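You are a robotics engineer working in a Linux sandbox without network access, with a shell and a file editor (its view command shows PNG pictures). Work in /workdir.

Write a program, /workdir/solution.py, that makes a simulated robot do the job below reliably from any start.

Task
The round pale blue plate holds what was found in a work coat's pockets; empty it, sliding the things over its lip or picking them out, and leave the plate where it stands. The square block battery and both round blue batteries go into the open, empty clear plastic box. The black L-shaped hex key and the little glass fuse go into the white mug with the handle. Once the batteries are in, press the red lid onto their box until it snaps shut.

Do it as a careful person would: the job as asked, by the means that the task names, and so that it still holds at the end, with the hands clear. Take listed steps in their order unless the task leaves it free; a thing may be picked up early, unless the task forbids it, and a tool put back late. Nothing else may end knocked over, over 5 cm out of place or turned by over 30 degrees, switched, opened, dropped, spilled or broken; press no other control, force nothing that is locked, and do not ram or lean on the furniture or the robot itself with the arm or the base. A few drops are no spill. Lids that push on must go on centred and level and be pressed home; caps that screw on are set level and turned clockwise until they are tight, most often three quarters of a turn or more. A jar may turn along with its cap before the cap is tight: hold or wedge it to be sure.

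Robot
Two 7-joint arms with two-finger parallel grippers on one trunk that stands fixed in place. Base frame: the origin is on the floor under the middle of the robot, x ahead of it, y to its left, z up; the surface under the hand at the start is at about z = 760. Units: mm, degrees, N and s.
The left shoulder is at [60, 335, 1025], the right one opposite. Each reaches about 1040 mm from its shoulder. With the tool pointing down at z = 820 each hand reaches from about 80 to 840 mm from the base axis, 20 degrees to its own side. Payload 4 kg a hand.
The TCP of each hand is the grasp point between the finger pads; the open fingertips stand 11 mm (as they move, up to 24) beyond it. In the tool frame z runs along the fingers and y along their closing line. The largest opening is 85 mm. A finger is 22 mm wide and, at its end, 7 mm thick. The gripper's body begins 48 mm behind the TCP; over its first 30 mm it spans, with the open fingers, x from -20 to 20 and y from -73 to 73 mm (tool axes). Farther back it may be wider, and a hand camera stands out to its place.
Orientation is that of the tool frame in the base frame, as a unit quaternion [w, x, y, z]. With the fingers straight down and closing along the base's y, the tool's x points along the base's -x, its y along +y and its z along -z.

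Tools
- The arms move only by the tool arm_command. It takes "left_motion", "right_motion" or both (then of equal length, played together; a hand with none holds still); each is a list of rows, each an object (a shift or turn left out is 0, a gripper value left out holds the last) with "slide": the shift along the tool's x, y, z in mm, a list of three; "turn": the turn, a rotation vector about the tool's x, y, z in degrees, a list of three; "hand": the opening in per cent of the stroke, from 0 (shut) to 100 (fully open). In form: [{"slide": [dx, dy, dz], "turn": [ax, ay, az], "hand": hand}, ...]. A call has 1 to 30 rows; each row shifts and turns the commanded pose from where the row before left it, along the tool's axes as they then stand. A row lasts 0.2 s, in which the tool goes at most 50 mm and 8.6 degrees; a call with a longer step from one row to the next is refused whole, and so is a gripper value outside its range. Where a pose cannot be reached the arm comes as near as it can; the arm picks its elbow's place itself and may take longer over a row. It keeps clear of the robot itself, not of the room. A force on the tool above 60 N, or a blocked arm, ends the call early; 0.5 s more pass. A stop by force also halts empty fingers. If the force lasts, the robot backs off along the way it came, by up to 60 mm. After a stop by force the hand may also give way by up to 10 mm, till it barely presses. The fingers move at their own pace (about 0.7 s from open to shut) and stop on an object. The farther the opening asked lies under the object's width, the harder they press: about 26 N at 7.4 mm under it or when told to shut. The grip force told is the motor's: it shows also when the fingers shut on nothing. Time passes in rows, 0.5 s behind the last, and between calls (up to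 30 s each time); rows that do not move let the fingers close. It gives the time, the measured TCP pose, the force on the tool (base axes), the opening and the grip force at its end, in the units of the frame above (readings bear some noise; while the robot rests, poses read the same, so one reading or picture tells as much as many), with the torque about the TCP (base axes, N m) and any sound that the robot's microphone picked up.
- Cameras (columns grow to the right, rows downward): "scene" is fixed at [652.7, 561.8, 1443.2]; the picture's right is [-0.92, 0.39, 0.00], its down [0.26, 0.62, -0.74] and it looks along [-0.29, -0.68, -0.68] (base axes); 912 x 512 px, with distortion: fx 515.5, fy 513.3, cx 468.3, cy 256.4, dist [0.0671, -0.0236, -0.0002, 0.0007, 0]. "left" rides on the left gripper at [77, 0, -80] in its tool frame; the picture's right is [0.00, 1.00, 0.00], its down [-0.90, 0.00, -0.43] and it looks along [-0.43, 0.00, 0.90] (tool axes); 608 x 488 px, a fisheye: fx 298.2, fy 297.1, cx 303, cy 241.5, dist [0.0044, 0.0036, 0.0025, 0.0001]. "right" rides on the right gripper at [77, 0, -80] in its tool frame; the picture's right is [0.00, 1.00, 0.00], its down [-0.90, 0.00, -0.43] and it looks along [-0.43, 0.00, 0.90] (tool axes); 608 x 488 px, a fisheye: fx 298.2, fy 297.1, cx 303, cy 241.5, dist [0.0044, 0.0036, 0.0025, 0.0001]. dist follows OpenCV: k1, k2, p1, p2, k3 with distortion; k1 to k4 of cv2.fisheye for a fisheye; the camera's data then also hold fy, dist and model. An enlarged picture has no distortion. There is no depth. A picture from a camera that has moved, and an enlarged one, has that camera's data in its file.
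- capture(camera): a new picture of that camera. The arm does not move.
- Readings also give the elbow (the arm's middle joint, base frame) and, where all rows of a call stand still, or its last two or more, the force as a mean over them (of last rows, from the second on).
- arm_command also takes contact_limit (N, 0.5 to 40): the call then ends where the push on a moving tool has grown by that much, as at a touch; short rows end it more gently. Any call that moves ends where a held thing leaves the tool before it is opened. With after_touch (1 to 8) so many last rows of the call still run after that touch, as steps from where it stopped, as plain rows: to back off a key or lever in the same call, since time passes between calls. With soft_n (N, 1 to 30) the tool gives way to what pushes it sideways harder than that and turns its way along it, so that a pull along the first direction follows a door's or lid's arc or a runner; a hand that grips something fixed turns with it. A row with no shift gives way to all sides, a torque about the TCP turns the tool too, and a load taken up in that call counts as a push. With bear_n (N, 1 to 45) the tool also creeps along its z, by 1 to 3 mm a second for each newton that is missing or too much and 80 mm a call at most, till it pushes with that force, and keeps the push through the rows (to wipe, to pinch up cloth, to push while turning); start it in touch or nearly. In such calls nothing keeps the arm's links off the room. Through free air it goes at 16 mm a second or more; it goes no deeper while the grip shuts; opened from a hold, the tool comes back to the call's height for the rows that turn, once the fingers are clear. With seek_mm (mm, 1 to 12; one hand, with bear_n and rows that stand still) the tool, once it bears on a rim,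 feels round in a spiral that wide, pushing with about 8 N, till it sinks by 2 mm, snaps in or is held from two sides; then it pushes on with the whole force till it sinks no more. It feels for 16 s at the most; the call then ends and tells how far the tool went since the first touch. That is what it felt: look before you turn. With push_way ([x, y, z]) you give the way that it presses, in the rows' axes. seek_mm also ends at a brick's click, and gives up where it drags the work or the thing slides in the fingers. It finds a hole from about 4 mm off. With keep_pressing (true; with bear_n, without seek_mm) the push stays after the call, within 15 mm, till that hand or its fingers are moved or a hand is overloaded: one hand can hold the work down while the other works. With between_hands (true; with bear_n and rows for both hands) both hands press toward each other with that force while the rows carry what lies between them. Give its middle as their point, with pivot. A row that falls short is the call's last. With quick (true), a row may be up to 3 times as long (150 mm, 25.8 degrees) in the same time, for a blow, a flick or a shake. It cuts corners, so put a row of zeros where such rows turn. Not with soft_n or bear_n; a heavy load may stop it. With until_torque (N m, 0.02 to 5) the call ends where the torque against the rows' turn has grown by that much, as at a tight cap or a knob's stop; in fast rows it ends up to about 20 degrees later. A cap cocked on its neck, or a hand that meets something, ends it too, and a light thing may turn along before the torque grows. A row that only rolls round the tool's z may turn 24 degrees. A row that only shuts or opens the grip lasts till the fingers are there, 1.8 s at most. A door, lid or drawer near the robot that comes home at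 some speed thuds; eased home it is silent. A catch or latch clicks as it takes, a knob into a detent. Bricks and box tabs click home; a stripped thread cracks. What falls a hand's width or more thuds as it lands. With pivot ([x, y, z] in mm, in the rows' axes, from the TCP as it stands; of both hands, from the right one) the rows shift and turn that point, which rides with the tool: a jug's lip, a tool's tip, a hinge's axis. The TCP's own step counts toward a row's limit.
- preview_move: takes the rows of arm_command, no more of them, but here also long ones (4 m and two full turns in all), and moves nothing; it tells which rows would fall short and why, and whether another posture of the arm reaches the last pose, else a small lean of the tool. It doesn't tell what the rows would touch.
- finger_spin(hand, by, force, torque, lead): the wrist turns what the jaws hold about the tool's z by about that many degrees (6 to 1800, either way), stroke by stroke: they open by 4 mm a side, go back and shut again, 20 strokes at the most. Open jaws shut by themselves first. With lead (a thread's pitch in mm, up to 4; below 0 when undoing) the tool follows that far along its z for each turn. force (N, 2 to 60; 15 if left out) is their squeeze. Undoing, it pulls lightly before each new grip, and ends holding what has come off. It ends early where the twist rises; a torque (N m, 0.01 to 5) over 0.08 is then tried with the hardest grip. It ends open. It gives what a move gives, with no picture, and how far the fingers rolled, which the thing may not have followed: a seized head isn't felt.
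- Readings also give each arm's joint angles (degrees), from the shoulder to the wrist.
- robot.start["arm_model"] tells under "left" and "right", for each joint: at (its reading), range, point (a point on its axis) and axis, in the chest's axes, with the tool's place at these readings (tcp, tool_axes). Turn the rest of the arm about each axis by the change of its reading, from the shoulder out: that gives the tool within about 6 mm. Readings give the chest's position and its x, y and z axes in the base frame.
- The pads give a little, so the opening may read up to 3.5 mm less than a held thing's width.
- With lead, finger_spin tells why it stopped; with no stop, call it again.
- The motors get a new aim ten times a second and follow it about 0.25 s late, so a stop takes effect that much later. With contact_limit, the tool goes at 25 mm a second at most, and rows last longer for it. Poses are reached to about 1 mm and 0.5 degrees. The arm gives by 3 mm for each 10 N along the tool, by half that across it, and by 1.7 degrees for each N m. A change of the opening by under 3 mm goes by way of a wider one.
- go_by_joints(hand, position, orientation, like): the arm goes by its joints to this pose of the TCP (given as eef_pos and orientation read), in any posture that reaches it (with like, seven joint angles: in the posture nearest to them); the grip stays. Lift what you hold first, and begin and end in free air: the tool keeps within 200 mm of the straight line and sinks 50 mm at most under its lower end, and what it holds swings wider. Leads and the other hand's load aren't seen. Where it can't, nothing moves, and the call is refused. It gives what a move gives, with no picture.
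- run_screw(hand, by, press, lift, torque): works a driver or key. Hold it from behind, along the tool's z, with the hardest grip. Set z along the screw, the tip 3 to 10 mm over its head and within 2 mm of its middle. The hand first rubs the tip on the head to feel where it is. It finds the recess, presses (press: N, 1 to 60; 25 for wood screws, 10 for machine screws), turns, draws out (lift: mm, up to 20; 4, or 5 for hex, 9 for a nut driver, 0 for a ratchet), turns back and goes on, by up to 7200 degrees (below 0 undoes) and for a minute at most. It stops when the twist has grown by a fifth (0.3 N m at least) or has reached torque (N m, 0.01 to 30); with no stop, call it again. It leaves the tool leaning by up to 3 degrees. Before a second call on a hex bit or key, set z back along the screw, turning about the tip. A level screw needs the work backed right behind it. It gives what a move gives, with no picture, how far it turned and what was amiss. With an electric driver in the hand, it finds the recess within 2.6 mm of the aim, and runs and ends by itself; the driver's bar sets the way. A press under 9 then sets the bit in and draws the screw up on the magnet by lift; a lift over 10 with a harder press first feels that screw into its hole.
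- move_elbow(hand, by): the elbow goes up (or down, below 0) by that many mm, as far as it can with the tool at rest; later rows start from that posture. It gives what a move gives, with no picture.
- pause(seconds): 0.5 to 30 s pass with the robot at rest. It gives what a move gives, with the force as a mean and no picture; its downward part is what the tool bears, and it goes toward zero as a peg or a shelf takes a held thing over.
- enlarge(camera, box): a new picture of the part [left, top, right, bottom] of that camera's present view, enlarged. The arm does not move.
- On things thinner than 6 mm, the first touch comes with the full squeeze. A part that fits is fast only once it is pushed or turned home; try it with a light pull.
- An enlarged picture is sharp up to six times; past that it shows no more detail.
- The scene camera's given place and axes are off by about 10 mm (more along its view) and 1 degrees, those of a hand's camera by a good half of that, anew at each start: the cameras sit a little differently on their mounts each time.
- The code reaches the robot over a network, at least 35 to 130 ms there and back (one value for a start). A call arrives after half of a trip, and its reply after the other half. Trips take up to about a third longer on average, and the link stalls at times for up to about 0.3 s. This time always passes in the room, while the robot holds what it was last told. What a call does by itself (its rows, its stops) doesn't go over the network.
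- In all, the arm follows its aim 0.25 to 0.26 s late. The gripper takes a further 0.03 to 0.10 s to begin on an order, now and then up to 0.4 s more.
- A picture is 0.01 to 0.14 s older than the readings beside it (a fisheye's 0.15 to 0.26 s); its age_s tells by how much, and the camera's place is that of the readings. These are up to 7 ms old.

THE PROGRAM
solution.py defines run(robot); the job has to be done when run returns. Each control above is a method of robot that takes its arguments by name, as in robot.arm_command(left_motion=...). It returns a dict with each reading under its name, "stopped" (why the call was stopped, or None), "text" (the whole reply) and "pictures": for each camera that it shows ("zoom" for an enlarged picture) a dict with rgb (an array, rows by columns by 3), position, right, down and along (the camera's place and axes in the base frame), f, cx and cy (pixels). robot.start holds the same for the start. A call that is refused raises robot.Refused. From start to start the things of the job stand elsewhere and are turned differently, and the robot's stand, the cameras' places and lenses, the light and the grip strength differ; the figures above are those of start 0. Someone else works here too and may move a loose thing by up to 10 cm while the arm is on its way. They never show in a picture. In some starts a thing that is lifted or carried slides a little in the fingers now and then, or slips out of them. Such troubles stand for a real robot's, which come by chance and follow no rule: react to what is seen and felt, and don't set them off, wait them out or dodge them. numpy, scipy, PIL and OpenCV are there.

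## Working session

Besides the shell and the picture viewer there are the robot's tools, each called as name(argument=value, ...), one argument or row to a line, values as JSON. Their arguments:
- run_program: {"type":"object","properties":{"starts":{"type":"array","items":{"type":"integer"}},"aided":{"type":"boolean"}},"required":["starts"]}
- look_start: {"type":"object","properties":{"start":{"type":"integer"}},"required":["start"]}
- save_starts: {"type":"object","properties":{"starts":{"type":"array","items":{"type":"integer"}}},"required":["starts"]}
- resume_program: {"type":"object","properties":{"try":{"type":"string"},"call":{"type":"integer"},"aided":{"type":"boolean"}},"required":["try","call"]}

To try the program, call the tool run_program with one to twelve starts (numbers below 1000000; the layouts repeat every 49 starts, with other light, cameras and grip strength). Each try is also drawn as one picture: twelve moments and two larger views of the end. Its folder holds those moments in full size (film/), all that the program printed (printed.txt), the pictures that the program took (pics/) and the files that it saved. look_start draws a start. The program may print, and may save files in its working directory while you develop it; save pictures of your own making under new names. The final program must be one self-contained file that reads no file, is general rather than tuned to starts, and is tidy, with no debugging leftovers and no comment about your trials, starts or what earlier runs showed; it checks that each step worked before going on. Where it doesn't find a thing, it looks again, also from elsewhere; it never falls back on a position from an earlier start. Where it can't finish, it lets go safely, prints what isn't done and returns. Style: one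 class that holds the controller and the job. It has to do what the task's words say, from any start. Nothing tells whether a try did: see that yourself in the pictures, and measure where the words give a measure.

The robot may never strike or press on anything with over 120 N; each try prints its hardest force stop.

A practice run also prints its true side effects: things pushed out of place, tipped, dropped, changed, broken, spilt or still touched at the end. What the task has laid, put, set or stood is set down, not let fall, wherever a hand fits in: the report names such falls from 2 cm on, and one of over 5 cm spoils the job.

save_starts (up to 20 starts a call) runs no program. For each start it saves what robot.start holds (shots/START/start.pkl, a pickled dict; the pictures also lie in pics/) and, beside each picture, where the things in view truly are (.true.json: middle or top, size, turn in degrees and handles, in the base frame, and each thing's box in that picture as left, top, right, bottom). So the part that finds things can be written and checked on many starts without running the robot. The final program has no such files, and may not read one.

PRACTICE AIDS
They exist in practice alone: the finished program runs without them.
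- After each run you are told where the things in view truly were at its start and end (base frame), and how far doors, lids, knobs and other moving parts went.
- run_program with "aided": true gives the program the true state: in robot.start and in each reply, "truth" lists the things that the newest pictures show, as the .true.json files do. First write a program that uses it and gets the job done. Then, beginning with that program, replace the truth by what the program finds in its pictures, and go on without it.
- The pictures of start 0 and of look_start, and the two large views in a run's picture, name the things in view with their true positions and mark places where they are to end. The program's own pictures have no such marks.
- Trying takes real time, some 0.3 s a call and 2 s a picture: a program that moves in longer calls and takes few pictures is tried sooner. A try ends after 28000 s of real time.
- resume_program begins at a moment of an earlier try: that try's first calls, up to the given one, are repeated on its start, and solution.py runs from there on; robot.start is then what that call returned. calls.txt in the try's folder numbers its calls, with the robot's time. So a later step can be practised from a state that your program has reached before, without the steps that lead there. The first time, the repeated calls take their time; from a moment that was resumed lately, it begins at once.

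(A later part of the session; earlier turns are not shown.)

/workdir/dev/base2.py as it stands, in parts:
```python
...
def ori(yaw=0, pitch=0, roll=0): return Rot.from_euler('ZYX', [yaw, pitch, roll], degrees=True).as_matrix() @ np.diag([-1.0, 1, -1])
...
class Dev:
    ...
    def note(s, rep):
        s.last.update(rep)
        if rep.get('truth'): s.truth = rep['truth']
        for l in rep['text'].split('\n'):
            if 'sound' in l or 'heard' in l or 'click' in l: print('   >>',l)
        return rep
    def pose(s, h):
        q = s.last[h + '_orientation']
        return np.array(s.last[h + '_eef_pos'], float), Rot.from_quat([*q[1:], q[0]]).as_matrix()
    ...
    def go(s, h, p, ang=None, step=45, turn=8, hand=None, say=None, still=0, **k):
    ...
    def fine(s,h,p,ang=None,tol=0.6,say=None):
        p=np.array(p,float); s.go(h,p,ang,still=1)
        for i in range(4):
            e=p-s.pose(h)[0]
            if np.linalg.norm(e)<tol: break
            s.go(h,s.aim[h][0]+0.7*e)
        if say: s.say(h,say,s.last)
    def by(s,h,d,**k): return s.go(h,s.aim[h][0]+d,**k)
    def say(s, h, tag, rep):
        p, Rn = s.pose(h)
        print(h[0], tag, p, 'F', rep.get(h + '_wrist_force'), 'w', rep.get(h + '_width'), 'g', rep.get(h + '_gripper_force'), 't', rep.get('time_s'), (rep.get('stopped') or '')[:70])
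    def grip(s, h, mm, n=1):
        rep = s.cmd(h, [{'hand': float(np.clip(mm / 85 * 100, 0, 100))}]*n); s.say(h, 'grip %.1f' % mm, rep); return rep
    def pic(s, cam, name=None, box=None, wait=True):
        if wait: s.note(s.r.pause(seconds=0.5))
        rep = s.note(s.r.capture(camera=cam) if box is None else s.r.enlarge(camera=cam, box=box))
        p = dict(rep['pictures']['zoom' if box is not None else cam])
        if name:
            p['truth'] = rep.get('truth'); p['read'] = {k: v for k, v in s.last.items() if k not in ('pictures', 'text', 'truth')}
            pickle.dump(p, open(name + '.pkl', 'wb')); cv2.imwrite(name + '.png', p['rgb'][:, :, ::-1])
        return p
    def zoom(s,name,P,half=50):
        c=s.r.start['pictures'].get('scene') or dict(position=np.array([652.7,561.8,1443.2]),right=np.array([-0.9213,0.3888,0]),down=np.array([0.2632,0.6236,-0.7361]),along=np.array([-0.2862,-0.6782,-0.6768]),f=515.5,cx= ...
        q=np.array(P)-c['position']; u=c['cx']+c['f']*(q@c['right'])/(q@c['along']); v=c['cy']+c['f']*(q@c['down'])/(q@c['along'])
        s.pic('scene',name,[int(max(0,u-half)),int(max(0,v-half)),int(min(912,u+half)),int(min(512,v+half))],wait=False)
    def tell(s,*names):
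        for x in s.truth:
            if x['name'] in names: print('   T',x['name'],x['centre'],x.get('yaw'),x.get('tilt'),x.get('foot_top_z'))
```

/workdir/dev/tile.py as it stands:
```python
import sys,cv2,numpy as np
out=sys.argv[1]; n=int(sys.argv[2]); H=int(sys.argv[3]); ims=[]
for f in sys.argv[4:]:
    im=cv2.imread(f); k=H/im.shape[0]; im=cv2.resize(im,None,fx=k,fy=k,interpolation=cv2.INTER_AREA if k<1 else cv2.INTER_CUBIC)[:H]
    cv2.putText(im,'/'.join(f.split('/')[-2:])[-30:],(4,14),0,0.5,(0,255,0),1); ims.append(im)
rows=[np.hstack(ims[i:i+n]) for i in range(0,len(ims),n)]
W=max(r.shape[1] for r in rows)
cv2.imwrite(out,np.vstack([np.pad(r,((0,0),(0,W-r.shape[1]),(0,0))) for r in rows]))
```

View /workdir/start0/pics/000_scene.png

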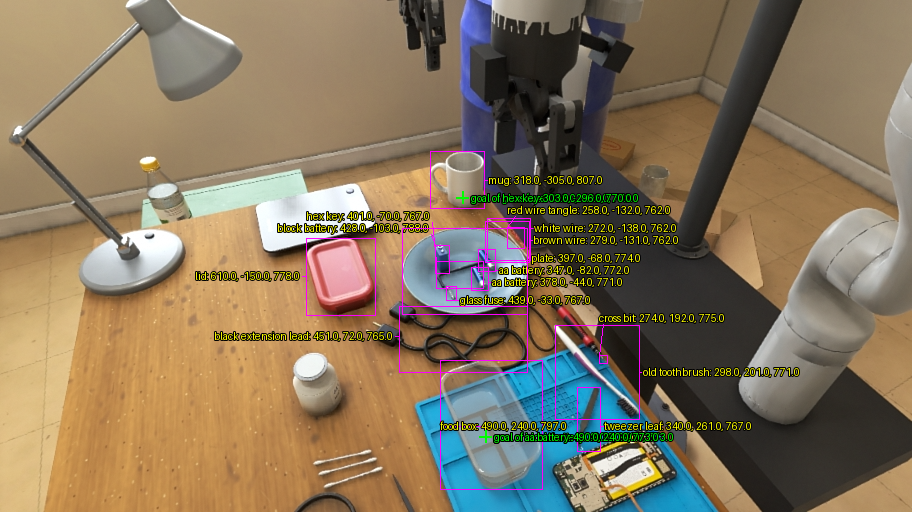

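```bash
cd /workdir; ls runs/003_start0 runs/008_start0 runs/015_start0; python dev/tile.py view/a.png 2 488 runs/003_start0/lid1.png runs/003_start0/lid2.png runs/003_start0/lid3.png runs/003_start0/box1.png; cat runs/015_start0/printed.txt | tail -40
```

```text
runs/003_start0:
box1.pkl
box1.png
box2.pkl
box2.png
calls.txt
closed.pkl
closed.png
film.png
lid1.pkl
lid1.png
lid2.pkl
lid2.png
lid3.pkl
lid3.png
mug1.pkl
mug1.png
plate1.pkl
plate1.png
plate1z.pkl
plate1z.png
plate2.pkl
plate2.png
plate2z.pkl
plate2z.png
printed.txt
sc_box.pkl
sc_box.png
sc_closed.pkl
sc_closed.png
sc_lid.pkl
sc_lid.png
solution.py

runs/008_start0:
calls.txt
film.png
fuse_held.pkl
fuse_held.png
fuse_in.pkl
fuse_in.png
key_down.pkl
key_down.png
key_held.pkl
key_held.png
key_in.pkl
key_in.png
key_over.pkl
key_over.png
lid_a.pkl
lid_a.png
lid_b.pkl
lid_b.png
lid_c.pkl
lid_c.png
lid_d.pkl
lid_d.png
printed.txt
solution.py
z_fuse.pkl
z_fuse.png
z_key.pkl
z_key.png
z_key2.pkl
z_key2.png
z_key3.pkl
z_key3.png
z_lid.pkl
z_lid.png

runs/015_start0:
calls.txt
film
film.png
fuse_held.pkl
fuse_held.png
key_down.pkl
key_down.png
key_held.pkl
key_held.png
key_in.pkl
key_in.png
key_over.pkl
key_over.png
lid_d.pkl
lid_d.png
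lid_e.pkl
lid_e.png
lid_f.pkl
lid_f.png
lid_g.pkl
lid_g.png
lid_h.pkl
lid_h.png
pics
printed.txt
solution.py
z_key2.pkl
z_key2.png
z_key3.pkl
z_key3.png
z_lid0.pkl
z_lid0.png
z_lid1.pkl
z_lid1.png
z_lid2.pkl
z_lid2.png
   T mug [318.0, -305.0, 807.0] -30.0 0 [760.0, 855.0]
   T hex key [273.0, -293.0, 932.0] 77.0 75 [885.0, 978.0]
[40.7, 28.6, -9.0, 111.0, 28.0, 92.6, 17.0]
corr [30. -3.  0.]
r keydown [ 313.9 -286.8  860.2] F [-0.1, 0.9, -0.4] w 5.4 g 23.9 t 124.0 stopped in row 18 (right hand): the force on the tool changed by as mu
   T hex key [297.0, -294.0, 813.0] 81.0 74 [767.0, 859.0]
r grip 14.0 [ 314.  -285.9  860.3] F [0.4, 0.7, 0.0] w 13.9 g 0.1 t 126.3 
   T glass fuse [287.0, -305.0, 770.0] -109.0 30 [766.0, 774.0]
   T mug [318.0, -305.0, 807.0] -30.0 0 [760.0, 855.0]
   T hex key [296.0, -304.0, 809.0] 81.0 61 [766.0, 852.0]
l lid down [ 567.2 -150.2  806.6] F [0.2, 0.8, 1.6] w 26.3 g 0.1 t 149.8 stopped in row 13 (left hand): the force on the tool changed by as muc
l grip 0.0 [ 567.1 -150.2  806.7] F [0.4, 0.1, 0.2] w 0.0 g 18.7 t 150.9 
l up [ 567.5 -150.6  938.2] F [-0.4, -0.1, -0.6] w 0.0 g 18.3 t 154.7 
   T lid [607.0, -150.0, 778.0] -90.0 0 [770.0, 787.0]
[  39.8    0.6 -160.5]
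   T food box [488.0, 240.0, 796.0] -89.0 0 [766.0, 827.0]
l lid on [448.6 238.4 850.4] F [-0.3, -0.4, 0.9] w 0.0 g 18.0 t 176.1 stopped in row 13 (left hand): the force on the tool changed by as muc
   T food box [488.0, 240.0, 796.0] -89.0 0 [766.0, 827.0]
l grip 24.0 [449.8 237.9 850.5] F [1.4, -1.0, -0.5] w 24.2 g 0.0 t 178.6 
   T food box [488.0, 240.0, 796.0] -89.0 0 [766.0, 827.0]
l touch [488.8 240.4 846.2] F [-0.2, -0.6, 0.3] w 0.0 g 21.1 t 190.4 
l press [488.2 239.6 844.3] F [-0.5, -1.1, -0.8] w 0.0 g 21.0 t 191.4 
l press [488.6 239.7 842.2] F [-0.2, -0.3, -0.2] w 0.0 g 21.4 t 192.4 
l press [488.  240.6 840.9] F [0.2, 0.1, -0.4] w 0.0 g 20.9 t 193.4 
l press [487.9 239.9 838.8] F [-0.4, -0.2, 0.2] w 0.0 g 21.1 t 194.3 
l press [487.9 239.9 836.8] F [-0.5, 0.8, 0.1] w 0.0 g 20.9 t 195.3 
l press [488.4 239.7 834. ] F [0.8, -0.8, -0.6] w 0.0 g 21.4 t 196.3 
l press [488.9 239.7 832.5] F [-0.3, -0.5, 0.0] w 0.0 g 20.8 t 197.2 
l press [488.4 239.9 830.1] F [-0.7, 0.3, 0.6] w 0.0 g 21.1 t 198.2 
0.0, 0.001, 1.0, -0.003]
right_wrist_force: [-0.2, 0.0, 0.9]
right_torque: [0.0, -0.02, 0.0]
right_width: 13.9
right_gripper_force: 0.0
right_joint angles: [-94.1, 17.3, -101.0, 97.3, 17.3, 86.3, 171.4]
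right_elbow: [38.7, -449.2, 1430.1]
left joints allow a turn about the tool's z of: [70.0, -360.0]
chest position: [0.1, 0.1, 1024.8]
chest axes: [[1.0, 0.0, 0.0], [0.0, 1.0, 0.0], [0.0, 0.0, 1.0]]
   T food box [488.0, 240.0, 796.0] -89.0 0 [766.0, 827.0]
```

View /workdir/view/a.png

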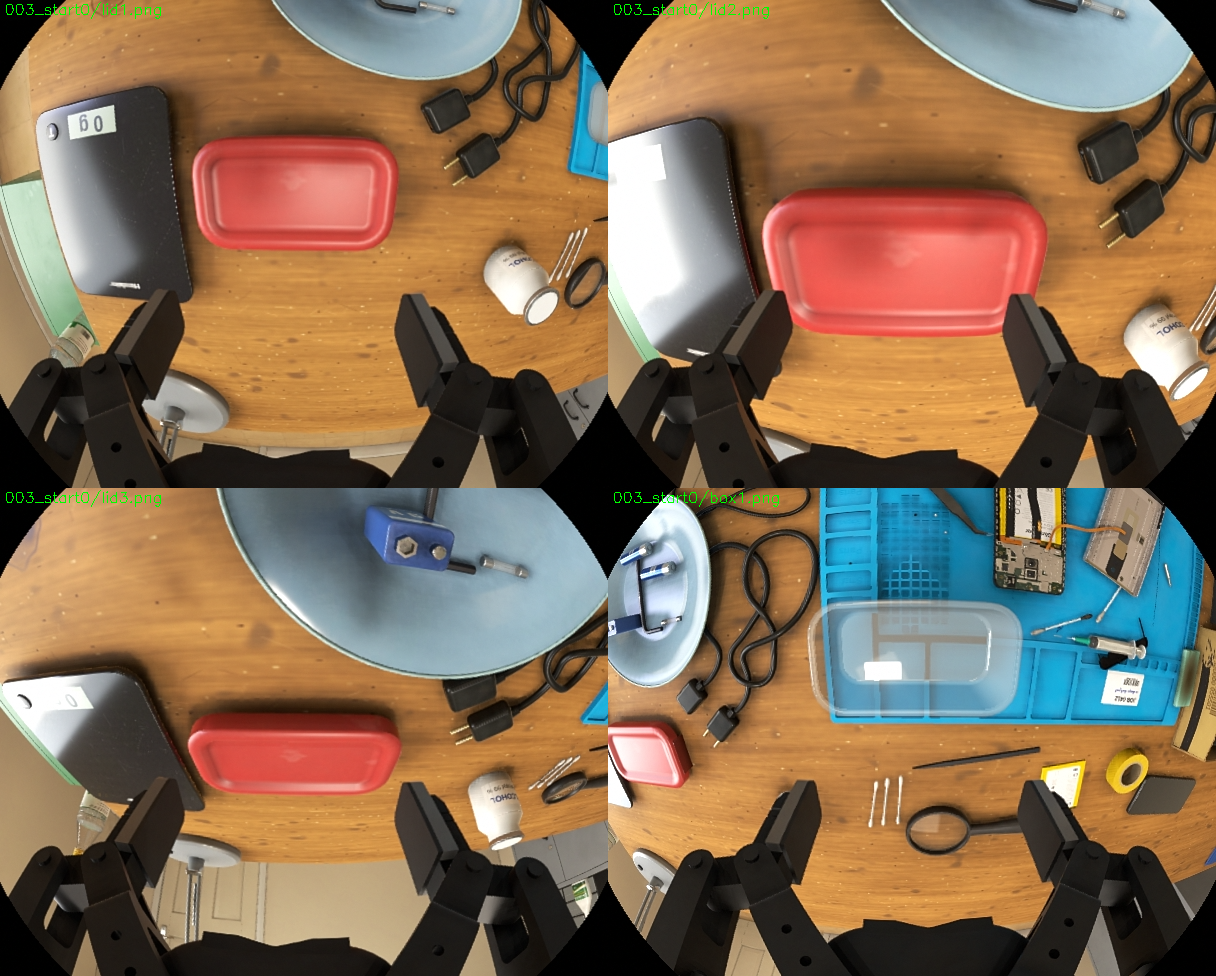

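```bash
cd /workdir; cat > dev/e11.py <<'EOF'
def run(robot):
    d = Dev(robot); h='left'
    d.go('right',[350,-400,1100],(0,0))
    d.go(h,[500,100,1000],(0,0)); d.go(h,[566.5,-150,900],(90,0),hand=26); d.pic(h,'lid_a'); d.tell('lid')
    def lid(): return [x for x in d.truth if x['name']=='lid'][0]
    def trial(pitch,roll,ins,back,ask,op=26):
        t=lid(); c=np.array(t['centre'][:2]); yaw=t['yaw']%180
        u=np.array([np.sin(np.radians(yaw)),-np.cos(np.radians(yaw))])
        xy=c-u*(49-ins); R=ori(yaw,pitch,roll)
        corner=np.array([11*np.sign(R[2,0])*-1 if pitch else 0,0,23.6])
        p=np.r_[xy,783]-R@corner
        print('=== pitch',pitch,'roll',roll,'ins',ins,'back',back,'ask',ask,'from',t['centre'],t['yaw'])
        d.go(h,p+[0,0,40],(yaw,pitch,roll),hand=op); d.fine(h,p+[0,0,7])
        d.by(h,[0,0,-11],step=1,contact_limit=2.0,say='down %.1f'%p[2]); d.tell('lid')
        z=d.pose(h)[0].copy()
        if back: d.by(h,[0,0,back],say='back')
        d.grip(h,ask); d.tell('lid')
        if d.last[h+'_width']>8:
            d.by(h,[0,0,20],step=5); d.by(h,[0,0,40],step=20); d.by(h,[0,80,0],step=40); d.by(h,[0,-80,0],step=40); d.note(robot.pause(seconds=5)); d.say(h,'held',d.last); d.tell('lid')
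            d.go(h,z+[0,0,8],step=20); d.go(h,z+[0,0,1],step=3)
        d.grip(h,op); d.by(h,[0,0,30],step=15)
    for a in [(20,0,6,0,0),(20,0,6,1,0),(20,0,6,1,8),(25,0,4,0,0),(25,0,8,0,0),(20,6,6,0,0),(20,-6,6,0,0),(0,0,6,1,0),(0,0,6,1,8),(0,6,6,0,0),(0,-6,6,0,0),(0,0,6,0,0)]:
        trial(*a)
EOF
cat dev/base2.py dev/e11.py > solution.py
```

```text
(no output)
```

run_program(
  starts=[0],
  aided=true,
)

```text
start 0: the program ran to its end; ended at 264 s after 182 calls; force stops 0; side effects: none; picture: runs/016_start0/film.png
truly, at the start (base frame, mm): block battery middle [428.0, -103.0, 788.0], turned -90.0 degrees; food box middle [490.0, 240.0, 797.0], turned -90.0 degrees; aa battery middle [378.0, -44.0, 771.0], turned -94.0 degrees; aa battery middle [347.0, -82.0, 772.0], turned -88.0 degrees; glass fuse middle [439.0, -33.0, 767.0], turned -90.0 degrees; mug middle [318.0, -305.0, 807.0], turned -30.0 degrees; hex key middle [401.0, -70.0, 767.0], turned 0.0 degrees; plate middle [397.0, -68.0, 774.0], turned -90.0 degrees; brown wire middle [279.0, -131.0, 762.0]; white wire middle [272.0, -138.0, 762.0]; black extension lead middle [451.0, 72.0, 765.0]; red wire tangle middle [258.0, -132.0, 762.0], turned -89.0 degrees; old toothbrush middle [298.0, 201.0, 771.0], turned -79.0 degrees; tweezer leaf middle [340.0, 261.0, 767.0], turned to 3.2 degrees (shut 3.0, open 0.0); lid middle [610.0, -150.0, 778.0], turned -90.0 degrees; cross bit middle [274.0, 192.0, 775.0], turned 10.0 degrees
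truly, at the end (base frame, mm): block battery middle [428.0, -103.0, 788.0], turned -90.0 degrees; food box middle [490.0, 240.0, 797.0], turned -90.0 degrees; aa battery middle [378.0, -44.0, 771.0], turned -94.0 degrees; aa battery middle [347.0, -82.0, 772.0], turned -88.0 degrees; glass fuse middle [439.0, -33.0, 767.0], turned -90.0 degrees; mug middle [318.0, -305.0, 807.0], turned -30.0 degrees; hex key middle [401.0, -70.0, 767.0], turned 0.0 degrees; lid middle [589.0, -158.0, 778.0], turned -84.0 degrees; extension lead coupler middle [532.0, -21.0, 768.0], turned -57.0 degrees; plate middle [397.0, -68.0, 774.0], turned -90.0 degrees; extension lead plug middle [573.0, 11.0, 768.0], turned -51.0 degrees; kitchen scale middle [620.0, -340.0, 769.0], turned -90.0 degrees; kitchen scale tare button middle [534.0, -395.0, 779.0], slid to -0.0 (shut 0.0, open 2.0); black extension lead middle [451.0, 72.0, 765.0]; brown wire middle [279.0, -131.0, 762.0]; white wire middle [272.0, -138.0, 762.0]
truly, parts that move: tweezer leaf turns from 3 (shut) to 0 (open) degrees: 3.2 at the start, 3.2 to 3.2 on the way, 3.2 at the end; kitchen scale tare button slides from 0 (shut) to 2 (open) mm: -0 at the start, -0 to -0 on the way, -0 at the end
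F [0.3, 1.0, 0.7] w 26.0 g 0.1 t 202.0 stopped in row 11 (left hand): the force on the tool changed by as muc
   T lid [623.0, -148.0, 778.0] -86.0 0 [770.0, 787.0]
l back [ 580.7 -152.1  808.1] F [0.3, -0.5, 0.3] w 26.0 g 0.1 t 202.8 
l grip 8.0 [ 580.7 -152.   808.1] F [0.4, -0.3, 0.2] w 12.0 g 10.6 t 203.8 
   T lid [623.0, -148.0, 778.0] -86.0 0 [770.0, 787.0]
l short [ 579.7 -153.7  867.6] F [1.2, -0.1, -0.4] w 8.0 g 0.0 t 207.4 stopped in row 1 (left hand): the held thing left the tool; the comman
l short [ 578.9 -172.4  866.4] F [0.9, -1.2, -0.1] w 8.0 g 0.1 t 209.1 
l held [ 579.  -172.4  866.7] F [-0.2, 0.3, 0.6] w 8.0 g 0.0 t 214.6 
   T lid [586.0, -154.0, 778.0] -85.0 0 [770.0, 787.0]
l grip 26.0 [ 579.3 -152.2  809.7] F [0.6, -0.3, 1.2] w 26.0 g 0.0 t 219.6 
=== pitch 0 roll 6 ins 6 back 0 ask 0 from [586.0, -154.0, 778.0] -85.0
l down 806.5 [ 546.5 -157.7  808.3] F [-0.5, 0.4, 0.9] w 26.0 g 0.0 t 227.1 stopped in row 9 (left hand): the force on the tool changed by as much
   T lid [586.0, -154.0, 778.0] -85.0 0 [770.0, 787.0]
l grip 0.0 [ 546.5 -157.7  808.3] F [0.4, 1.0, 0.4] w 0.0 g 15.9 t 228.1 
   T lid [582.0, -154.0, 782.0] -86.0 8 [766.0, 797.0]
l grip 26.0 [ 546.5 -157.7  808.4] F [0.2, -1.5, 0.8] w 26.0 g 0.1 t 229.1 
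=== pitch 0 roll -6 ins 6 back 0 ask 0 from [583.0, -154.0, 778.0] -84.0
l down 806.5 [ 538.7 -159.2  805. ] F [-0.6, 0.4, 0.6] w 26.0 g 0.1 t 237.7 stopped in row 11 (left hand): the force on the tool changed by as muc
   T lid [583.0, -153.0, 778.0] -84.0 0 [770.0, 787.0]
l grip 0.0 [ 538.8 -159.3  806.2] F [-0.3, -0.6, 3.2] w 11.9 g 25.7 t 238.8 
   T lid [584.0, -153.0, 778.0] -84.0 0 [770.0, 787.0]
l short [533.4 -75.7 863.4] F [0.5, -0.9, -0.4] w 11.9 g 25.5 t 242.3 
l held [ 535.6 -159.5  862.3] F [-0.9, -1.0, -0.1] w 11.9 g 25.4 t 249.1 
   T lid [580.0, -154.0, 834.0] -84.0 0 [826.0, 843.0]
l short [ 542.7 -163.5  808.2] F [0.5, 0.5, 0.1] w 11.9 g 25.5 t 251.7 
l grip 26.0 [ 542.7 -163.5  808.3] F [0.1, -0.1, -0.6] w 25.9 g 0.0 t 252.7 
=== pitch 0 roll 0 ins 6 back 0 ask 0 from [587.0, -158.0, 778.0] -84.0
l down 806.6 [ 543.9 -162.9  806.5] F [-0.4, -0.9, 1.0] w 25.9 g 0.0 t 260.4 stopped in row 10 (left hand): the force on the tool changed by as muc
   T lid [587.0, -158.0, 778.0] -84.0 0 [770.0, 787.0]
l grip 0.0 [ 543.9 -162.8  806.6] F [0.1, -0.4, 0.0] w 0.3 g 20.7 t 261.5 
   T lid [582.0, -158.0, 784.0] -84.0 15 [764.0, 805.0]
l grip 26.0 [ 543.9 -162.8  806.6] F [-0.7, -0.3, 0.3] w 25.9 g 0.0 t 262.5
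```

```bash
cd /workdir; cut -c1-130 runs/016_start0/printed.txt | head -130
```

```text
   T lid [610.0, -150.0, 778.0] -90.0 0 [770.0, 787.0]
=== pitch 20 roll 0 ins 6 back 0 ask 0 from [610.0, -150.0, 778.0] -90.0
l down 808.9 [ 566.9 -153.   808.8] F [0.0, 0.6, 0.0] w 26.0 g 0.0 t 16.8 stopped in row 10 (left hand): the force on the tool cha
   T lid [610.0, -150.0, 778.0] -90.0 0 [770.0, 787.0]
l grip 0.0 [ 566.8 -153.   808.9] F [0.4, 0.0, -0.1] w 11.8 g 26.3 t 17.8 
   T lid [610.0, -150.0, 781.0] -90.0 5 [768.0, 793.0]
l held [ 569.3 -154.6  867.2] F [-1.2, 0.0, -0.5] w 11.8 g 25.6 t 29.1 
   T lid [613.0, -152.0, 839.0] -90.0 5 [826.0, 851.0]
l grip 26.0 [ 568.1 -153.   811. ] F [-0.3, 1.1, 0.0] w 25.5 g 0.0 t 32.6 
=== pitch 20 roll 0 ins 6 back 1 ask 0 from [611.0, -150.0, 778.0] -90.0
l down 808.9 [ 568.  -153.9  809.1] F [0.0, 0.0, 0.0] w 25.5 g 0.3 t 39.0 stopped in row 10 (left hand): the force on the tool cha
   T lid [612.0, -150.0, 778.0] -90.0 0 [770.0, 787.0]
l back [ 567.4 -153.2  810.6] F [-1.3, 0.8, 1.1] w 25.5 g 0.0 t 39.7 
l grip 0.0 [ 567.4 -153.2  810.6] F [-0.4, -0.6, -0.1] w 12.0 g 25.9 t 40.8 
   T lid [610.0, -150.0, 778.0] -90.0 0 [770.0, 787.0]
l held [ 565.3 -150.6  869.2] F [0.3, -0.2, 0.0] w 12.0 g 25.7 t 52.2 
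   T lid [607.0, -147.0, 834.0] -89.0 4 [823.0, 846.0]
l grip 26.0 [ 567.3 -153.2  809.3] F [0.3, 0.1, -0.7] w 25.7 g 0.1 t 56.5 
=== pitch 20 roll 0 ins 6 back 1 ask 8 from [616.0, -148.0, 778.0] -88.0
l down 808.9 [ 572.8 -151.4  809.1] F [0.1, 0.6, -0.6] w 25.7 g 0.0 t 64.5 stopped in row 11 (left hand): the force on the tool ch
   T lid [616.0, -148.0, 778.0] -88.0 0 [770.0, 787.0]
l back [ 571.8 -151.   809. ] F [-0.3, 0.1, 0.0] w 25.7 g 0.0 t 65.3 
l grip 8.0 [ 572.  -151.   809.5] F [-0.5, 0.9, 0.3] w 12.2 g 10.2 t 66.3 
   T lid [615.0, -148.0, 778.0] -88.0 0 [770.0, 787.0]
l held [ 571.2 -152.   868.4] F [0.7, 0.1, 0.7] w 12.2 g 10.6 t 76.2 
   T lid [614.0, -150.0, 837.0] -88.0 0 [829.0, 845.0]
l grip 26.0 [ 572.5 -151.1  809.7] F [-0.1, 0.6, 0.4] w 26.4 g 0.1 t 79.7 
=== pitch 25 roll 0 ins 4 back 0 ask 0 from [616.0, -148.0, 778.0] -88.0
l down 809.0 [ 570.9 -149.4  809.1] F [-0.4, -0.7, 0.6] w 26.4 g 0.0 t 88.7 stopped in row 11 (left hand): the force on the tool c
   T lid [616.0, -148.0, 778.0] -88.0 0 [770.0, 787.0]
l grip 0.0 [ 571.  -149.3  809.2] F [1.4, 0.1, 1.1] w 11.9 g 25.6 t 89.8 
   T lid [614.0, -149.0, 779.0] -88.0 2 [769.0, 790.0]
l held [ 573.2 -150.3  869.5] F [0.2, 0.1, -0.1] w 11.9 g 25.6 t 101.2 
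   T lid [616.0, -150.0, 840.0] -88.0 2 [829.0, 850.0]
l grip 26.0 [ 570.2 -149.5  810. ] F [-0.3, 0.8, -0.1] w 25.9 g 0.3 t 105.3 
=== pitch 25 roll 0 ins 8 back 0 ask 0 from [613.0, -149.0, 778.0] -88.0
l down 809.0 [ 571.4 -150.   809. ] F [0.1, 0.0, 1.4] w 25.9 g 0.1 t 111.7 stopped in row 11 (left hand): the force on the tool ch
   T lid [612.0, -149.0, 778.0] -88.0 0 [770.0, 787.0]
l grip 0.0 [ 571.5 -150.   809.7] F [-0.1, 0.0, 1.4] w 12.3 g 25.7 t 112.9 
   T lid [614.0, -149.0, 778.0] -88.0 0 [770.0, 787.0]
l held [ 571.6 -149.9  866.6] F [0.7, -0.7, -1.2] w 12.3 g 25.7 t 123.2 
   T lid [614.0, -148.0, 831.0] -87.0 4 [819.0, 843.0]
l grip 26.0 [ 571.6 -150.6  808.8] F [-0.2, -0.5, -0.1] w 25.4 g 0.1 t 126.7 
=== pitch 20 roll 6 ins 6 back 0 ask 0 from [621.0, -148.0, 778.0] -86.0
l down 808.8 [ 580.8 -152.4  810.6] F [0.4, 0.3, 0.6] w 25.4 g 0.1 t 135.7 stopped in row 11 (left hand): the force on the tool ch
   T lid [621.0, -148.0, 778.0] -86.0 0 [770.0, 787.0]
l grip 0.0 [ 580.7 -152.4  810.5] F [-0.2, -0.1, 1.2] w 11.9 g 25.2 t 136.7 
   T lid [621.0, -148.0, 779.0] -86.0 1 [770.0, 788.0]
l held [ 578.  -150.8  870.1] F [0.0, -1.1, 0.1] w 11.9 g 25.9 t 146.7 
   T lid [618.0, -146.0, 838.0] -87.0 1 [829.0, 847.0]
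l grip 26.0 [ 580.6 -152.4  812. ] F [0.2, -0.4, 0.3] w 25.5 g 0.0 t 150.3 
=== pitch 20 roll -6 ins 6 back 0 ask 0 from [620.0, -148.0, 778.0] -87.0
l down 808.8 [ 575.3 -152.8  807.2] F [-0.5, 0.0, 0.6] w 25.5 g 0.3 t 157.1 stopped in row 11 (left hand): the force on the tool c
   T lid [621.0, -148.0, 778.0] -87.0 0 [770.0, 787.0]
l grip 0.0 [ 575.7 -152.9  808.3] F [-0.7, -0.4, 1.2] w 12.0 g 26.2 t 158.3 
   T lid [621.0, -148.0, 779.0] -87.0 1 [769.0, 788.0]
l held [ 573.8 -152.4  869.1] F [-0.4, 0.0, 0.1] w 12.0 g 25.7 t 168.3 
   T lid [619.0, -148.0, 840.0] -86.0 1 [830.0, 849.0]
l grip 26.0 [ 575.9 -153.1  807.4] F [-0.3, -0.3, -0.2] w 25.8 g 0.1 t 171.7 
=== pitch 0 roll 0 ins 6 back 1 ask 0 from [622.0, -148.0, 778.0] -86.0
l down 806.6 [ 579.2 -150.1  806.7] F [-0.3, -0.3, 0.6] w 25.8 g 0.0 t 180.9 stopped in row 9 (left hand): the force on the tool c
   T lid [622.0, -148.0, 778.0] -86.0 0 [770.0, 787.0]
l back [ 579.3 -150.2  807.6] F [0.2, 0.2, 0.6] w 25.8 g 0.0 t 181.7 
l grip 0.0 [ 579.4 -150.3  807.8] F [0.2, -0.2, 0.3] w 11.9 g 25.4 t 182.8 
   T lid [622.0, -148.0, 778.0] -86.0 0 [770.0, 787.0]
l held [ 582.6 -150.4  867.1] F [-1.0, 0.3, 0.2] w 11.9 g 25.6 t 193.2 
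   T lid [625.0, -148.0, 838.0] -86.0 0 [829.0, 846.0]
l grip 26.0 [ 580.  -150.7  808. ] F [0.2, -0.1, -0.2] w 26.0 g 0.1 t 196.6 
=== pitch 0 roll 0 ins 6 back 1 ask 8 from [623.0, -148.0, 778.0] -86.0
l down 806.6 [ 580.9 -152.   806.7] F [0.3, 1.0, 0.7] w 26.0 g 0.1 t 202.0 stopped in row 11 (left hand): the force on the tool ch
   T lid [623.0, -148.0, 778.0] -86.0 0 [770.0, 787.0]
l back [ 580.7 -152.1  808.1] F [0.3, -0.5, 0.3] w 26.0 g 0.1 t 202.8 
l grip 8.0 [ 580.7 -152.   808.1] F [0.4, -0.3, 0.2] w 12.0 g 10.6 t 203.8 
   T lid [623.0, -148.0, 778.0] -86.0 0 [770.0, 787.0]
l short [ 579.7 -153.7  867.6] F [1.2, -0.1, -0.4] w 8.0 g 0.0 t 207.4 stopped in row 1 (left hand): the held thing left the tool;
l short [ 578.9 -172.4  866.4] F [0.9, -1.2, -0.1] w 8.0 g 0.1 t 209.1 
l held [ 579.  -172.4  866.7] F [-0.2, 0.3, 0.6] w 8.0 g 0.0 t 214.6 
   T lid [586.0, -154.0, 778.0] -85.0 0 [770.0, 787.0]
l grip 26.0 [ 579.3 -152.2  809.7] F [0.6, -0.3, 1.2] w 26.0 g 0.0 t 219.6 
=== pitch 0 roll 6 ins 6 back 0 ask 0 from [586.0, -154.0, 778.0] -85.0
l down 806.5 [ 546.5 -157.7  808.3] F [-0.5, 0.4, 0.9] w 26.0 g 0.0 t 227.1 stopped in row 9 (left hand): the force on the tool ch
   T lid [586.0, -154.0, 778.0] -85.0 0 [770.0, 787.0]
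l grip 0.0 [ 546.5 -157.7  808.3] F [0.4, 1.0, 0.4] w 0.0 g 15.9 t 228.1 
   T lid [582.0, -154.0, 782.0] -86.0 8 [766.0, 797.0]
l grip 26.0 [ 546.5 -157.7  808.4] F [0.2, -1.5, 0.8] w 26.0 g 0.1 t 229.1 
=== pitch 0 roll -6 ins 6 back 0 ask 0 from [583.0, -154.0, 778.0] -84.0
l down 806.5 [ 538.7 -159.2  805. ] F [-0.6, 0.4, 0.6] w 26.0 g 0.1 t 237.7 stopped in row 11 (left hand): the force on the tool c
   T lid [583.0, -153.0, 778.0] -84.0 0 [770.0, 787.0]
l grip 0.0 [ 538.8 -159.3  806.2] F [-0.3, -0.6, 3.2] w 11.9 g 25.7 t 238.8 
   T lid [584.0, -153.0, 778.0] -84.0 0 [770.0, 787.0]
l short [533.4 -75.7 863.4] F [0.5, -0.9, -0.4] w 11.9 g 25.5 t 242.3 
l held [ 535.6 -159.5  862.3] F [-0.9, -1.0, -0.1] w 11.9 g 25.4 t 249.1 
   T lid [580.0, -154.0, 834.0] -84.0 0 [826.0, 843.0]
l short [ 542.7 -163.5  808.2] F [0.5, 0.5, 0.1] w 11.9 g 25.5 t 251.7 
l grip 26.0 [ 542.7 -163.5  808.3] F [0.1, -0.1, -0.6] w 25.9 g 0.0 t 252.7 
=== pitch 0 roll 0 ins 6 back 0 ask 0 from [587.0, -158.0, 778.0] -84.0
l down 806.6 [ 543.9 -162.9  806.5] F [-0.4, -0.9, 1.0] w 25.9 g 0.0 t 260.4 stopped in row 10 (left hand): the force on the tool 
   T lid [587.0, -158.0, 778.0] -84.0 0 [770.0, 787.0]
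l grip 0.0 [ 543.9 -162.8  806.6] F [0.1, -0.4, 0.0] w 0.3 g 20.7 t 261.5 
   T lid [582.0, -158.0, 784.0] -84.0 15 [764.0, 805.0]
l grip 26.0 [ 543.9 -162.8  806.6] F [-0.7, -0.3, 0.3] w 25.9 g 0.0 t 262.5 
```

```bash
cd /workdir
cat > dev/e12.py <<'EOF'
def run(robot):
    d = Dev(robot); h='left'
    d.go('right',[350,-400,1100],(0,0))
    d.go(h,[500,100,1000],(0,0)); d.go(h,[566.5,-150,900],(90,0),hand=26); d.pic(h,'lid_a'); d.tell('lid')
    def T(n): return [x for x in d.truth if x['name']==n][0]
    t=T('lid'); c=np.array(t['centre'][:2]); yaw=t['yaw']%180
    u=np.array([np.sin(np.radians(yaw)),-np.cos(np.radians(yaw))])
    xy=c-u*(49-6); R=ori(yaw,20)
    p=np.r_[xy,783]-R@np.array([0,0,23.2]); p[2]+=11*np.sin(np.radians(20))
    d.go(h,p+[0,0,40],(yaw,20),hand=30); d.fine(h,p+[0,0,7])
    d.by(h,[0,0,-11],step=1,contact_limit=2.0,say='down %.1f'%p[2]); d.tell('lid')
    z=d.pose(h)[0].copy(); d.fine(h,[*p[:2],z[2]+1.0],tol=0.4,say='back'); d.grip(h,8); d.grip(h,0); d.tell('lid')
    d.by(h,[0,0,20],step=5); d.by(h,[0,0,110],step=20); d.pic(h,'lid_held'); d.tell('lid')
    off=np.array(T('lid')['centre'])-d.pose(h)[0]; box=np.array([490,240,827.])
    q=box-off
    d.go(h,[q[0],q[1]-130,940],step=25); d.pic(h,'lid_side'); d.go(h,[*q[:2],930],step=25); d.fine(h,[*q[:2],885]); d.pic(h,'lid_over'); d.zoom('z_lid0',box,80); d.tell('lid','food box')
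    for i in range(14):
        r=d.by(h,[0,0,-2.5],step=1,contact_limit=3,say='on'); d.tell('lid')
        if r['stopped']: break
    d.pic(h,'lid_on'); d.zoom('z_lid1',box,80); d.tell('lid','food box')
    d.grip(h,24); d.tell('lid'); d.by(h,[0,0,30],step=10); d.go(h,box+[0,30,130],hand=0); d.pic(h,'lid_g'); d.tell('lid','food box'); d.zoom('z_lid2',box,80)
    d.go(h,box+[0,0,50],(90,0)); d.by(h,[0,0,-30],step=1,contact_limit=3,say='touch')
    for i in range(12):
        r=d.by(h,[0,0,-1.5],step=1,say='press'); d.tell('lid')
        if r['left_wrist_force'][2]>45 or r['stopped']: break
    print(r['text'][-400:])
    d.by(h,[0,0,40],step=10); d.go(h,box+[0,30,130],(90,20)); d.pic(h,'lid_h'); d.tell('lid','food box'); d.go(h,[380,380,1100]); d.zoom('z_lid3',box,80); print(T('lid'),T('food box'))
EOF
cat dev/base2.py dev/e12.py > solution.py
```

```text
(no output)
```

run_program(
  starts=[0],
  aided=true,
)

```text
start 0: the program ran to its end; ended at 81 s after 72 calls; force stops 0; side effects: none; picture: runs/017_start0/film.png
truly, at the start (base frame, mm): block battery middle [428.0, -103.0, 788.0], turned -90.0 degrees; food box middle [490.0, 240.0, 797.0], turned -90.0 degrees; aa battery middle [378.0, -44.0, 771.0], turned -94.0 degrees; aa battery middle [347.0, -82.0, 772.0], turned -88.0 degrees; glass fuse middle [439.0, -33.0, 767.0], turned -90.0 degrees; mug middle [318.0, -305.0, 807.0], turned -30.0 degrees; hex key middle [401.0, -70.0, 767.0], turned 0.0 degrees; plate middle [397.0, -68.0, 774.0], turned -90.0 degrees; brown wire middle [279.0, -131.0, 762.0]; white wire middle [272.0, -138.0, 762.0]; black extension lead middle [451.0, 72.0, 765.0]; red wire tangle middle [258.0, -132.0, 762.0], turned -89.0 degrees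; old toothbrush middle [298.0, 201.0, 771.0], turned -79.0 degrees; tweezer leaf middle [340.0, 261.0, 767.0], turned to 3.2 degrees (shut 3.0, open 0.0); lid middle [610.0, -150.0, 778.0], turned -90.0 degrees; cross bit middle [274.0, 192.0, 775.0], turned 10.0 degrees
truly, at the end (base frame, mm): block battery middle [428.0, -103.0, 788.0], turned -90.0 degrees; food box middle [492.0, 239.0, 797.0], turned -91.0 degrees; aa battery middle [378.0, -44.0, 771.0], turned -94.0 degrees; aa battery middle [347.0, -82.0, 772.0], turned -88.0 degrees; glass fuse middle [439.0, -33.0, 767.0], turned -90.0 degrees; mug middle [318.0, -305.0, 807.0], turned -30.0 degrees; hex key middle [401.0, -70.0, 767.0], turned 0.0 degrees; lid middle [492.0, 239.0, 827.0], turned -91.0 degrees; sensor ribbon middle [361.0, 403.0, 775.0]; battery bracket middle [389.0, 371.0, 770.0], turned -90.0 degrees; battery plug middle [388.0, 368.0, 769.0], turned to -0.0 degrees (shut 0.0, open 80.0); sensor ribbon plug middle [389.0, 362.0, 770.0], turned -90.0 degrees; flex bracket middle [386.0, 338.0, 770.0], turned -90.0 degrees; flex bracket screw middle [389.0, 340.0, 769.0], turned -90.0 degrees; board flex cable middle [343.0, 349.0, 770.0], turned -90.0 degrees; phone battery middle [345.0, 347.0, 768.0], turned -90.0 degrees
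truly, parts that move: tweezer leaf turns from 3 (shut) to 0 (open) degrees: 3.2 at the start, 3.2 to 3.2 on the way, 3.2 at the end; kitchen scale tare button slides from 0 (shut) to 2 (open) mm: -0 at the start, -0 to -0 on the way, -0 at the end; screwdriver swivel cap turns from 0 (shut) to 360 (open) degrees: 0 at the start, 0 to 0 on the way, 0 at the end; battery plug turns from 0 (shut) to 80 (open) degrees: -0 at the start, -0 to -0 on the way, -0 at the end
39.0, 827.0] -91.0 0 [818.0, 835.0]
l touch [489.4 239.3 855.2] F [0.4, 0.4, 0.6] w 0.0 g 15.9 t 63.4 stopped in row 25 (left hand): the force on the tool changed by as muc
l press [489.4 239.3 855.1] F [-1.8, -0.5, 3.4] w 0.0 g 16.5 t 64.3 
   T lid [491.0, 239.0, 827.0] -91.0 0 [818.0, 835.0]
l press [489.5 239.3 855. ] F [-3.1, 0.9, 8.9] w 0.0 g 16.1 t 65.3 
   T lid [491.0, 239.0, 827.0] -91.0 0 [818.0, 835.0]
l press [489.5 239.2 855. ] F [-2.1, 0.6, 8.6] w 0.0 g 15.8 t 66.3 
   T lid [491.0, 239.0, 827.0] -91.0 0 [818.0, 835.0]
l press [489.6 239.2 854.9] F [-3.5, 1.0, 12.6] w 0.0 g 16.2 t 67.3 
   T lid [491.0, 239.0, 827.0] -91.0 0 [818.0, 835.0]
l press [489.6 239.2 854.9] F [-3.8, 0.6, 16.3] w 0.0 g 16.4 t 68.3 
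   T lid [491.0, 239.0, 827.0] -91.0 0 [818.0, 835.0]
l press [489.7 239.2 854.8] F [-5.5, 0.9, 20.7] w 0.0 g 16.1 t 69.3 
   T lid [491.0, 239.0, 827.0] -91.0 0 [818.0, 835.0]
l press [489.8 239.2 854.7] F [-7.3, 0.4, 22.5] w 0.0 g 15.8 t 70.2 
   T lid [491.0, 239.0, 827.0] -91.0 0 [818.0, 835.0]
l press [489.9 239.1 854.7] F [-7.1, 0.3, 24.2] w 0.0 g 16.6 t 71.2 
   T lid [491.0, 239.0, 827.0] -91.0 0 [818.0, 835.0]
l press [490.  238.9 854.6] F [-8.1, 1.0, 28.3] w 0.0 g 16.1 t 72.2 
   T lid [492.0, 239.0, 827.0] -91.0 0 [818.0, 835.0]
l press [490.1 238.9 854.5] F [-7.7, 1.5, 31.6] w 0.0 g 15.8 t 73.2 
   T lid [492.0, 239.0, 827.0] -91.0 0 [818.0, 835.0]
l press [490.2 238.9 854.5] F [-8.3, 1.2, 34.1] w 0.0 g 15.7 t 74.1 
   T lid [492.0, 239.0, 827.0] -91.0 0 [818.0, 835.0]
l press [490.3 238.8 854.5] F [-8.8, 2.1, 37.4] w 0.0 g 15.9 t 75.1 
   T lid [492.0, 239.0, 827.0] -91.0 0 [818.0, 835.0]
.001]
right_wrist_force: [0.2, -0.1, -0.8]
right_torque: [0.02, 0.0, -0.02]
right_width: 85.3
right_gripper_force: 0.1
right_joint angles: [-85.1, 29.4, -107.8, 97.5, 27.8, 91.9, 155.8]
right_elbow: [62.3, -532.2, 1392.2]
left joints allow a turn about the tool's z of: [160.0, -310.0]
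chest position: [-0.9, -0.3, 1025.0]
chest axes: [[1.0, 0.0, 0.0008], [0.0, 1.0, 0.0002], [-0.0008, -0.0002, 1.0]]
l short [489.1 239.6 876.6] F [-0.1, 0.5, 0.1] w 0.0 g 21.0 t 76.5 
   T food box [492.0, 239.0, 797.0] -91.0 0 [766.0, 827.0]
   T lid [492.0, 239.0, 827.0] -91.0 0 [818.0, 835.0]
{'name': 'lid', 'centre': [492.0, 239.0, 827.0], 'size': [170.0, 98.0, 17.0], 'yaw': -91.0, 'tilt': 0, 'foot_top_z': [818.0, 835.0]} {'name': 'food box', 'centre': [492.0, 239.0, 797.0], 'size': [162.0, 90.0, 61.0], 'yaw': -91.0, 'tilt': 0, 'foot_top_z': [766.0, 827.0]}
```

```bash
cd /workdir; r=$(ls -d runs/* | tail -1); cut -c1-150 $r/printed.txt | head -80; python dev/tile.py view/a.png 3 400 $r/lid_held.png $r/lid_side.png $r/lid_over.png $r/lid_on.png $r/lid_g.png $r/lid_h.png $r/z_lid1.png $r/z_lid2.png $r/z_lid3.png
```

```text
   T lid [610.0, -150.0, 778.0] -90.0 0 [770.0, 787.0]
l down 808.6 [ 567.6 -143.3  808.5] F [0.1, -0.8, -0.4] w 30.7 g 0.2 t 16.7 stopped in row 11 (left hand): the force on the tool changed by as muc
   T lid [610.0, -151.0, 778.0] -90.0 0 [770.0, 787.0]
l back [ 567.4 -142.8  809.8] F [0.3, -0.5, -0.4] w 30.7 g 0.1 t 20.9 
l grip 8.0 [ 567.4 -142.8  809.9] F [-0.6, 0.3, 0.0] w 12.0 g 11.6 t 22.0 
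l grip 0.0 [ 567.4 -142.8  809.9] F [0.0, 0.0, -0.3] w 12.0 g 25.2 t 22.8 
   T lid [610.0, -150.0, 778.0] -90.0 0 [770.0, 787.0]
   T lid [609.0, -151.0, 908.0] -90.0 0 [900.0, 917.0]
   T food box [490.0, 240.0, 797.0] -90.0 0 [766.0, 827.0]
   T lid [490.0, 239.0, 853.0] -90.0 0 [845.0, 862.0]
l on [446.7 246.4 882.2] F [-0.2, 0.3, -0.5] w 12.0 g 26.0 t 37.4 
   T lid [489.0, 239.0, 850.0] -90.0 0 [842.0, 859.0]
l on [445.6 245.2 879.7] F [-0.7, 0.9, -0.4] w 12.0 g 25.7 t 38.8 
   T lid [488.0, 239.0, 848.0] -90.0 0 [839.0, 857.0]
l on [446.5 246.4 876.8] F [0.3, -0.3, 0.2] w 12.0 g 25.9 t 40.0 
   T lid [489.0, 240.0, 845.0] -90.0 0 [836.0, 854.0]
l on [446.4 245.2 873.9] F [0.1, 0.3, -0.6] w 12.0 g 26.2 t 41.1 
   T lid [489.0, 238.0, 842.0] -90.0 0 [833.0, 851.0]
l on [446.6 245.2 870.7] F [0.3, 0.6, -0.5] w 12.0 g 25.9 t 42.3 
   T lid [489.0, 238.0, 839.0] -90.0 0 [830.0, 848.0]
l on [447.  245.9 868.9] F [-0.1, -0.4, -0.5] w 12.0 g 26.1 t 43.5 
   T lid [490.0, 239.0, 837.0] -90.0 0 [828.0, 846.0]
l on [445.6 246.3 867. ] F [0.9, 0.0, 0.3] w 12.0 g 26.0 t 44.8 
   T lid [488.0, 240.0, 835.0] -90.0 0 [827.0, 844.0]
l on [446.6 246.2 863. ] F [0.4, 0.1, 0.9] w 12.0 g 26.0 t 46.0 
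   T lid [490.0, 240.0, 833.0] -90.0 2 [822.0, 844.0]
l on [446.5 245.5 861.6] F [0.0, 1.1, 1.0] w 12.0 g 25.8 t 47.2 
   T lid [490.0, 239.0, 832.0] -90.0 3 [819.0, 844.0]
l on [446.6 245.4 859.3] F [-0.9, 1.0, 1.6] w 12.0 g 25.6 t 48.3 
   T lid [489.0, 239.0, 830.0] -90.0 4 [815.0, 844.0]
l on [446.8 245.8 858.5] F [0.1, 0.7, 3.6] w 12.0 g 25.9 t 49.5 
   T lid [490.0, 239.0, 828.0] -90.0 2 [817.0, 840.0]
l on [446.7 245.9 857.5] F [-1.1, 1.5, 2.1] w 12.0 g 25.8 t 50.8 stopped in row 3 (left hand): the force on the tool changed by as much
   T lid [489.0, 239.0, 827.0] -90.0 1 [818.0, 837.0]
   T food box [490.0, 239.0, 797.0] -91.0 1 [766.0, 828.0]
   T lid [489.0, 239.0, 827.0] -90.0 1 [818.0, 837.0]
l grip 24.0 [446.3 245.7 857. ] F [-1.6, -0.2, 1.0] w 24.0 g 0.1 t 53.0 
   T lid [491.0, 239.0, 827.0] -91.0 0 [818.0, 835.0]
   >> heard: snap
   T food box [490.0, 239.0, 797.0] -91.0 0 [766.0, 827.0]
   T lid [491.0, 239.0, 827.0] -91.0 0 [818.0, 835.0]
l touch [489.4 239.3 855.2] F [0.4, 0.4, 0.6] w 0.0 g 15.9 t 63.4 stopped in row 25 (left hand): the force on the tool changed by as muc
l press [489.4 239.3 855.1] F [-1.8, -0.5, 3.4] w 0.0 g 16.5 t 64.3 
   T lid [491.0, 239.0, 827.0] -91.0 0 [818.0, 835.0]
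l press [489.5 239.3 855. ] F [-3.1, 0.9, 8.9] w 0.0 g 16.1 t 65.3 
   T lid [491.0, 239.0, 827.0] -91.0 0 [818.0, 835.0]
l press [489.5 239.2 855. ] F [-2.1, 0.6, 8.6] w 0.0 g 15.8 t 66.3 
   T lid [491.0, 239.0, 827.0] -91.0 0 [818.0, 835.0]
l press [489.6 239.2 854.9] F [-3.5, 1.0, 12.6] w 0.0 g 16.2 t 67.3 
   T lid [491.0, 239.0, 827.0] -91.0 0 [818.0, 835.0]
l press [489.6 239.2 854.9] F [-3.8, 0.6, 16.3] w 0.0 g 16.4 t 68.3 
   T lid [491.0, 239.0, 827.0] -91.0 0 [818.0, 835.0]
l press [489.7 239.2 854.8] F [-5.5, 0.9, 20.7] w 0.0 g 16.1 t 69.3 
   T lid [491.0, 239.0, 827.0] -91.0 0 [818.0, 835.0]
l press [489.8 239.2 854.7] F [-7.3, 0.4, 22.5] w 0.0 g 15.8 t 70.2 
   T lid [491.0, 239.0, 827.0] -91.0 0 [818.0, 835.0]
l press [489.9 239.1 854.7] F [-7.1, 0.3, 24.2] w 0.0 g 16.6 t 71.2 
   T lid [491.0, 239.0, 827.0] -91.0 0 [818.0, 835.0]
l press [490.  238.9 854.6] F [-8.1, 1.0, 28.3] w 0.0 g 16.1 t 72.2 
   T lid [492.0, 239.0, 827.0] -91.0 0 [818.0, 835.0]
l press [490.1 238.9 854.5] F [-7.7, 1.5, 31.6] w 0.0 g 15.8 t 73.2 
   T lid [492.0, 239.0, 827.0] -91.0 0 [818.0, 835.0]
l press [490.2 238.9 854.5] F [-8.3, 1.2, 34.1] w 0.0 g 15.7 t 74.1 
   T lid [492.0, 239.0, 827.0] -91.0 0 [818.0, 835.0]
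l press [490.3 238.8 854.5] F [-8.8, 2.1, 37.4] w 0.0 g 15.9 t 75.1 
   T lid [492.0, 239.0, 827.0] -91.0 0 [818.0, 835.0]
.001]
right_wrist_force: [0.2, -0.1, -0.8]
right_torque: [0.02, 0.0, -0.02]
right_width: 85.3
right_gripper_force: 0.1
right_joint angles: [-85.1, 29.4, -107.8, 97.5, 27.8, 91.9, 155.8]
right_elbow: [62.3, -532.2, 1392.2]
left joints allow a turn about the tool's z of: [160.0, -310.0]
chest position: [-0.9, -0.3, 1025.0]
chest axes: [[1.0, 0.0, 0.0008], [0.0, 1.0, 0.0002], [-0.0008, -0.0002, 1.0]]
l short [489.1 239.6 876.6] F [-0.1, 0.5, 0.1] w 0.0 g 21.0 t 76.5 
   T food box [492.0, 239.0, 797.0] -91.0 0 [766.0, 827.0]
   T lid [492.0, 239.0, 827.0] -91.0 0 [818.0, 835.0]
{'name': 'lid', 'centre': [492.0, 239.0, 827.0], 'size': [170.0, 98.0, 17.0], 'yaw': -91.0, 'tilt': 0, 'foot_top_z': [818.0, 835.0]} {'name': 'food bo
```

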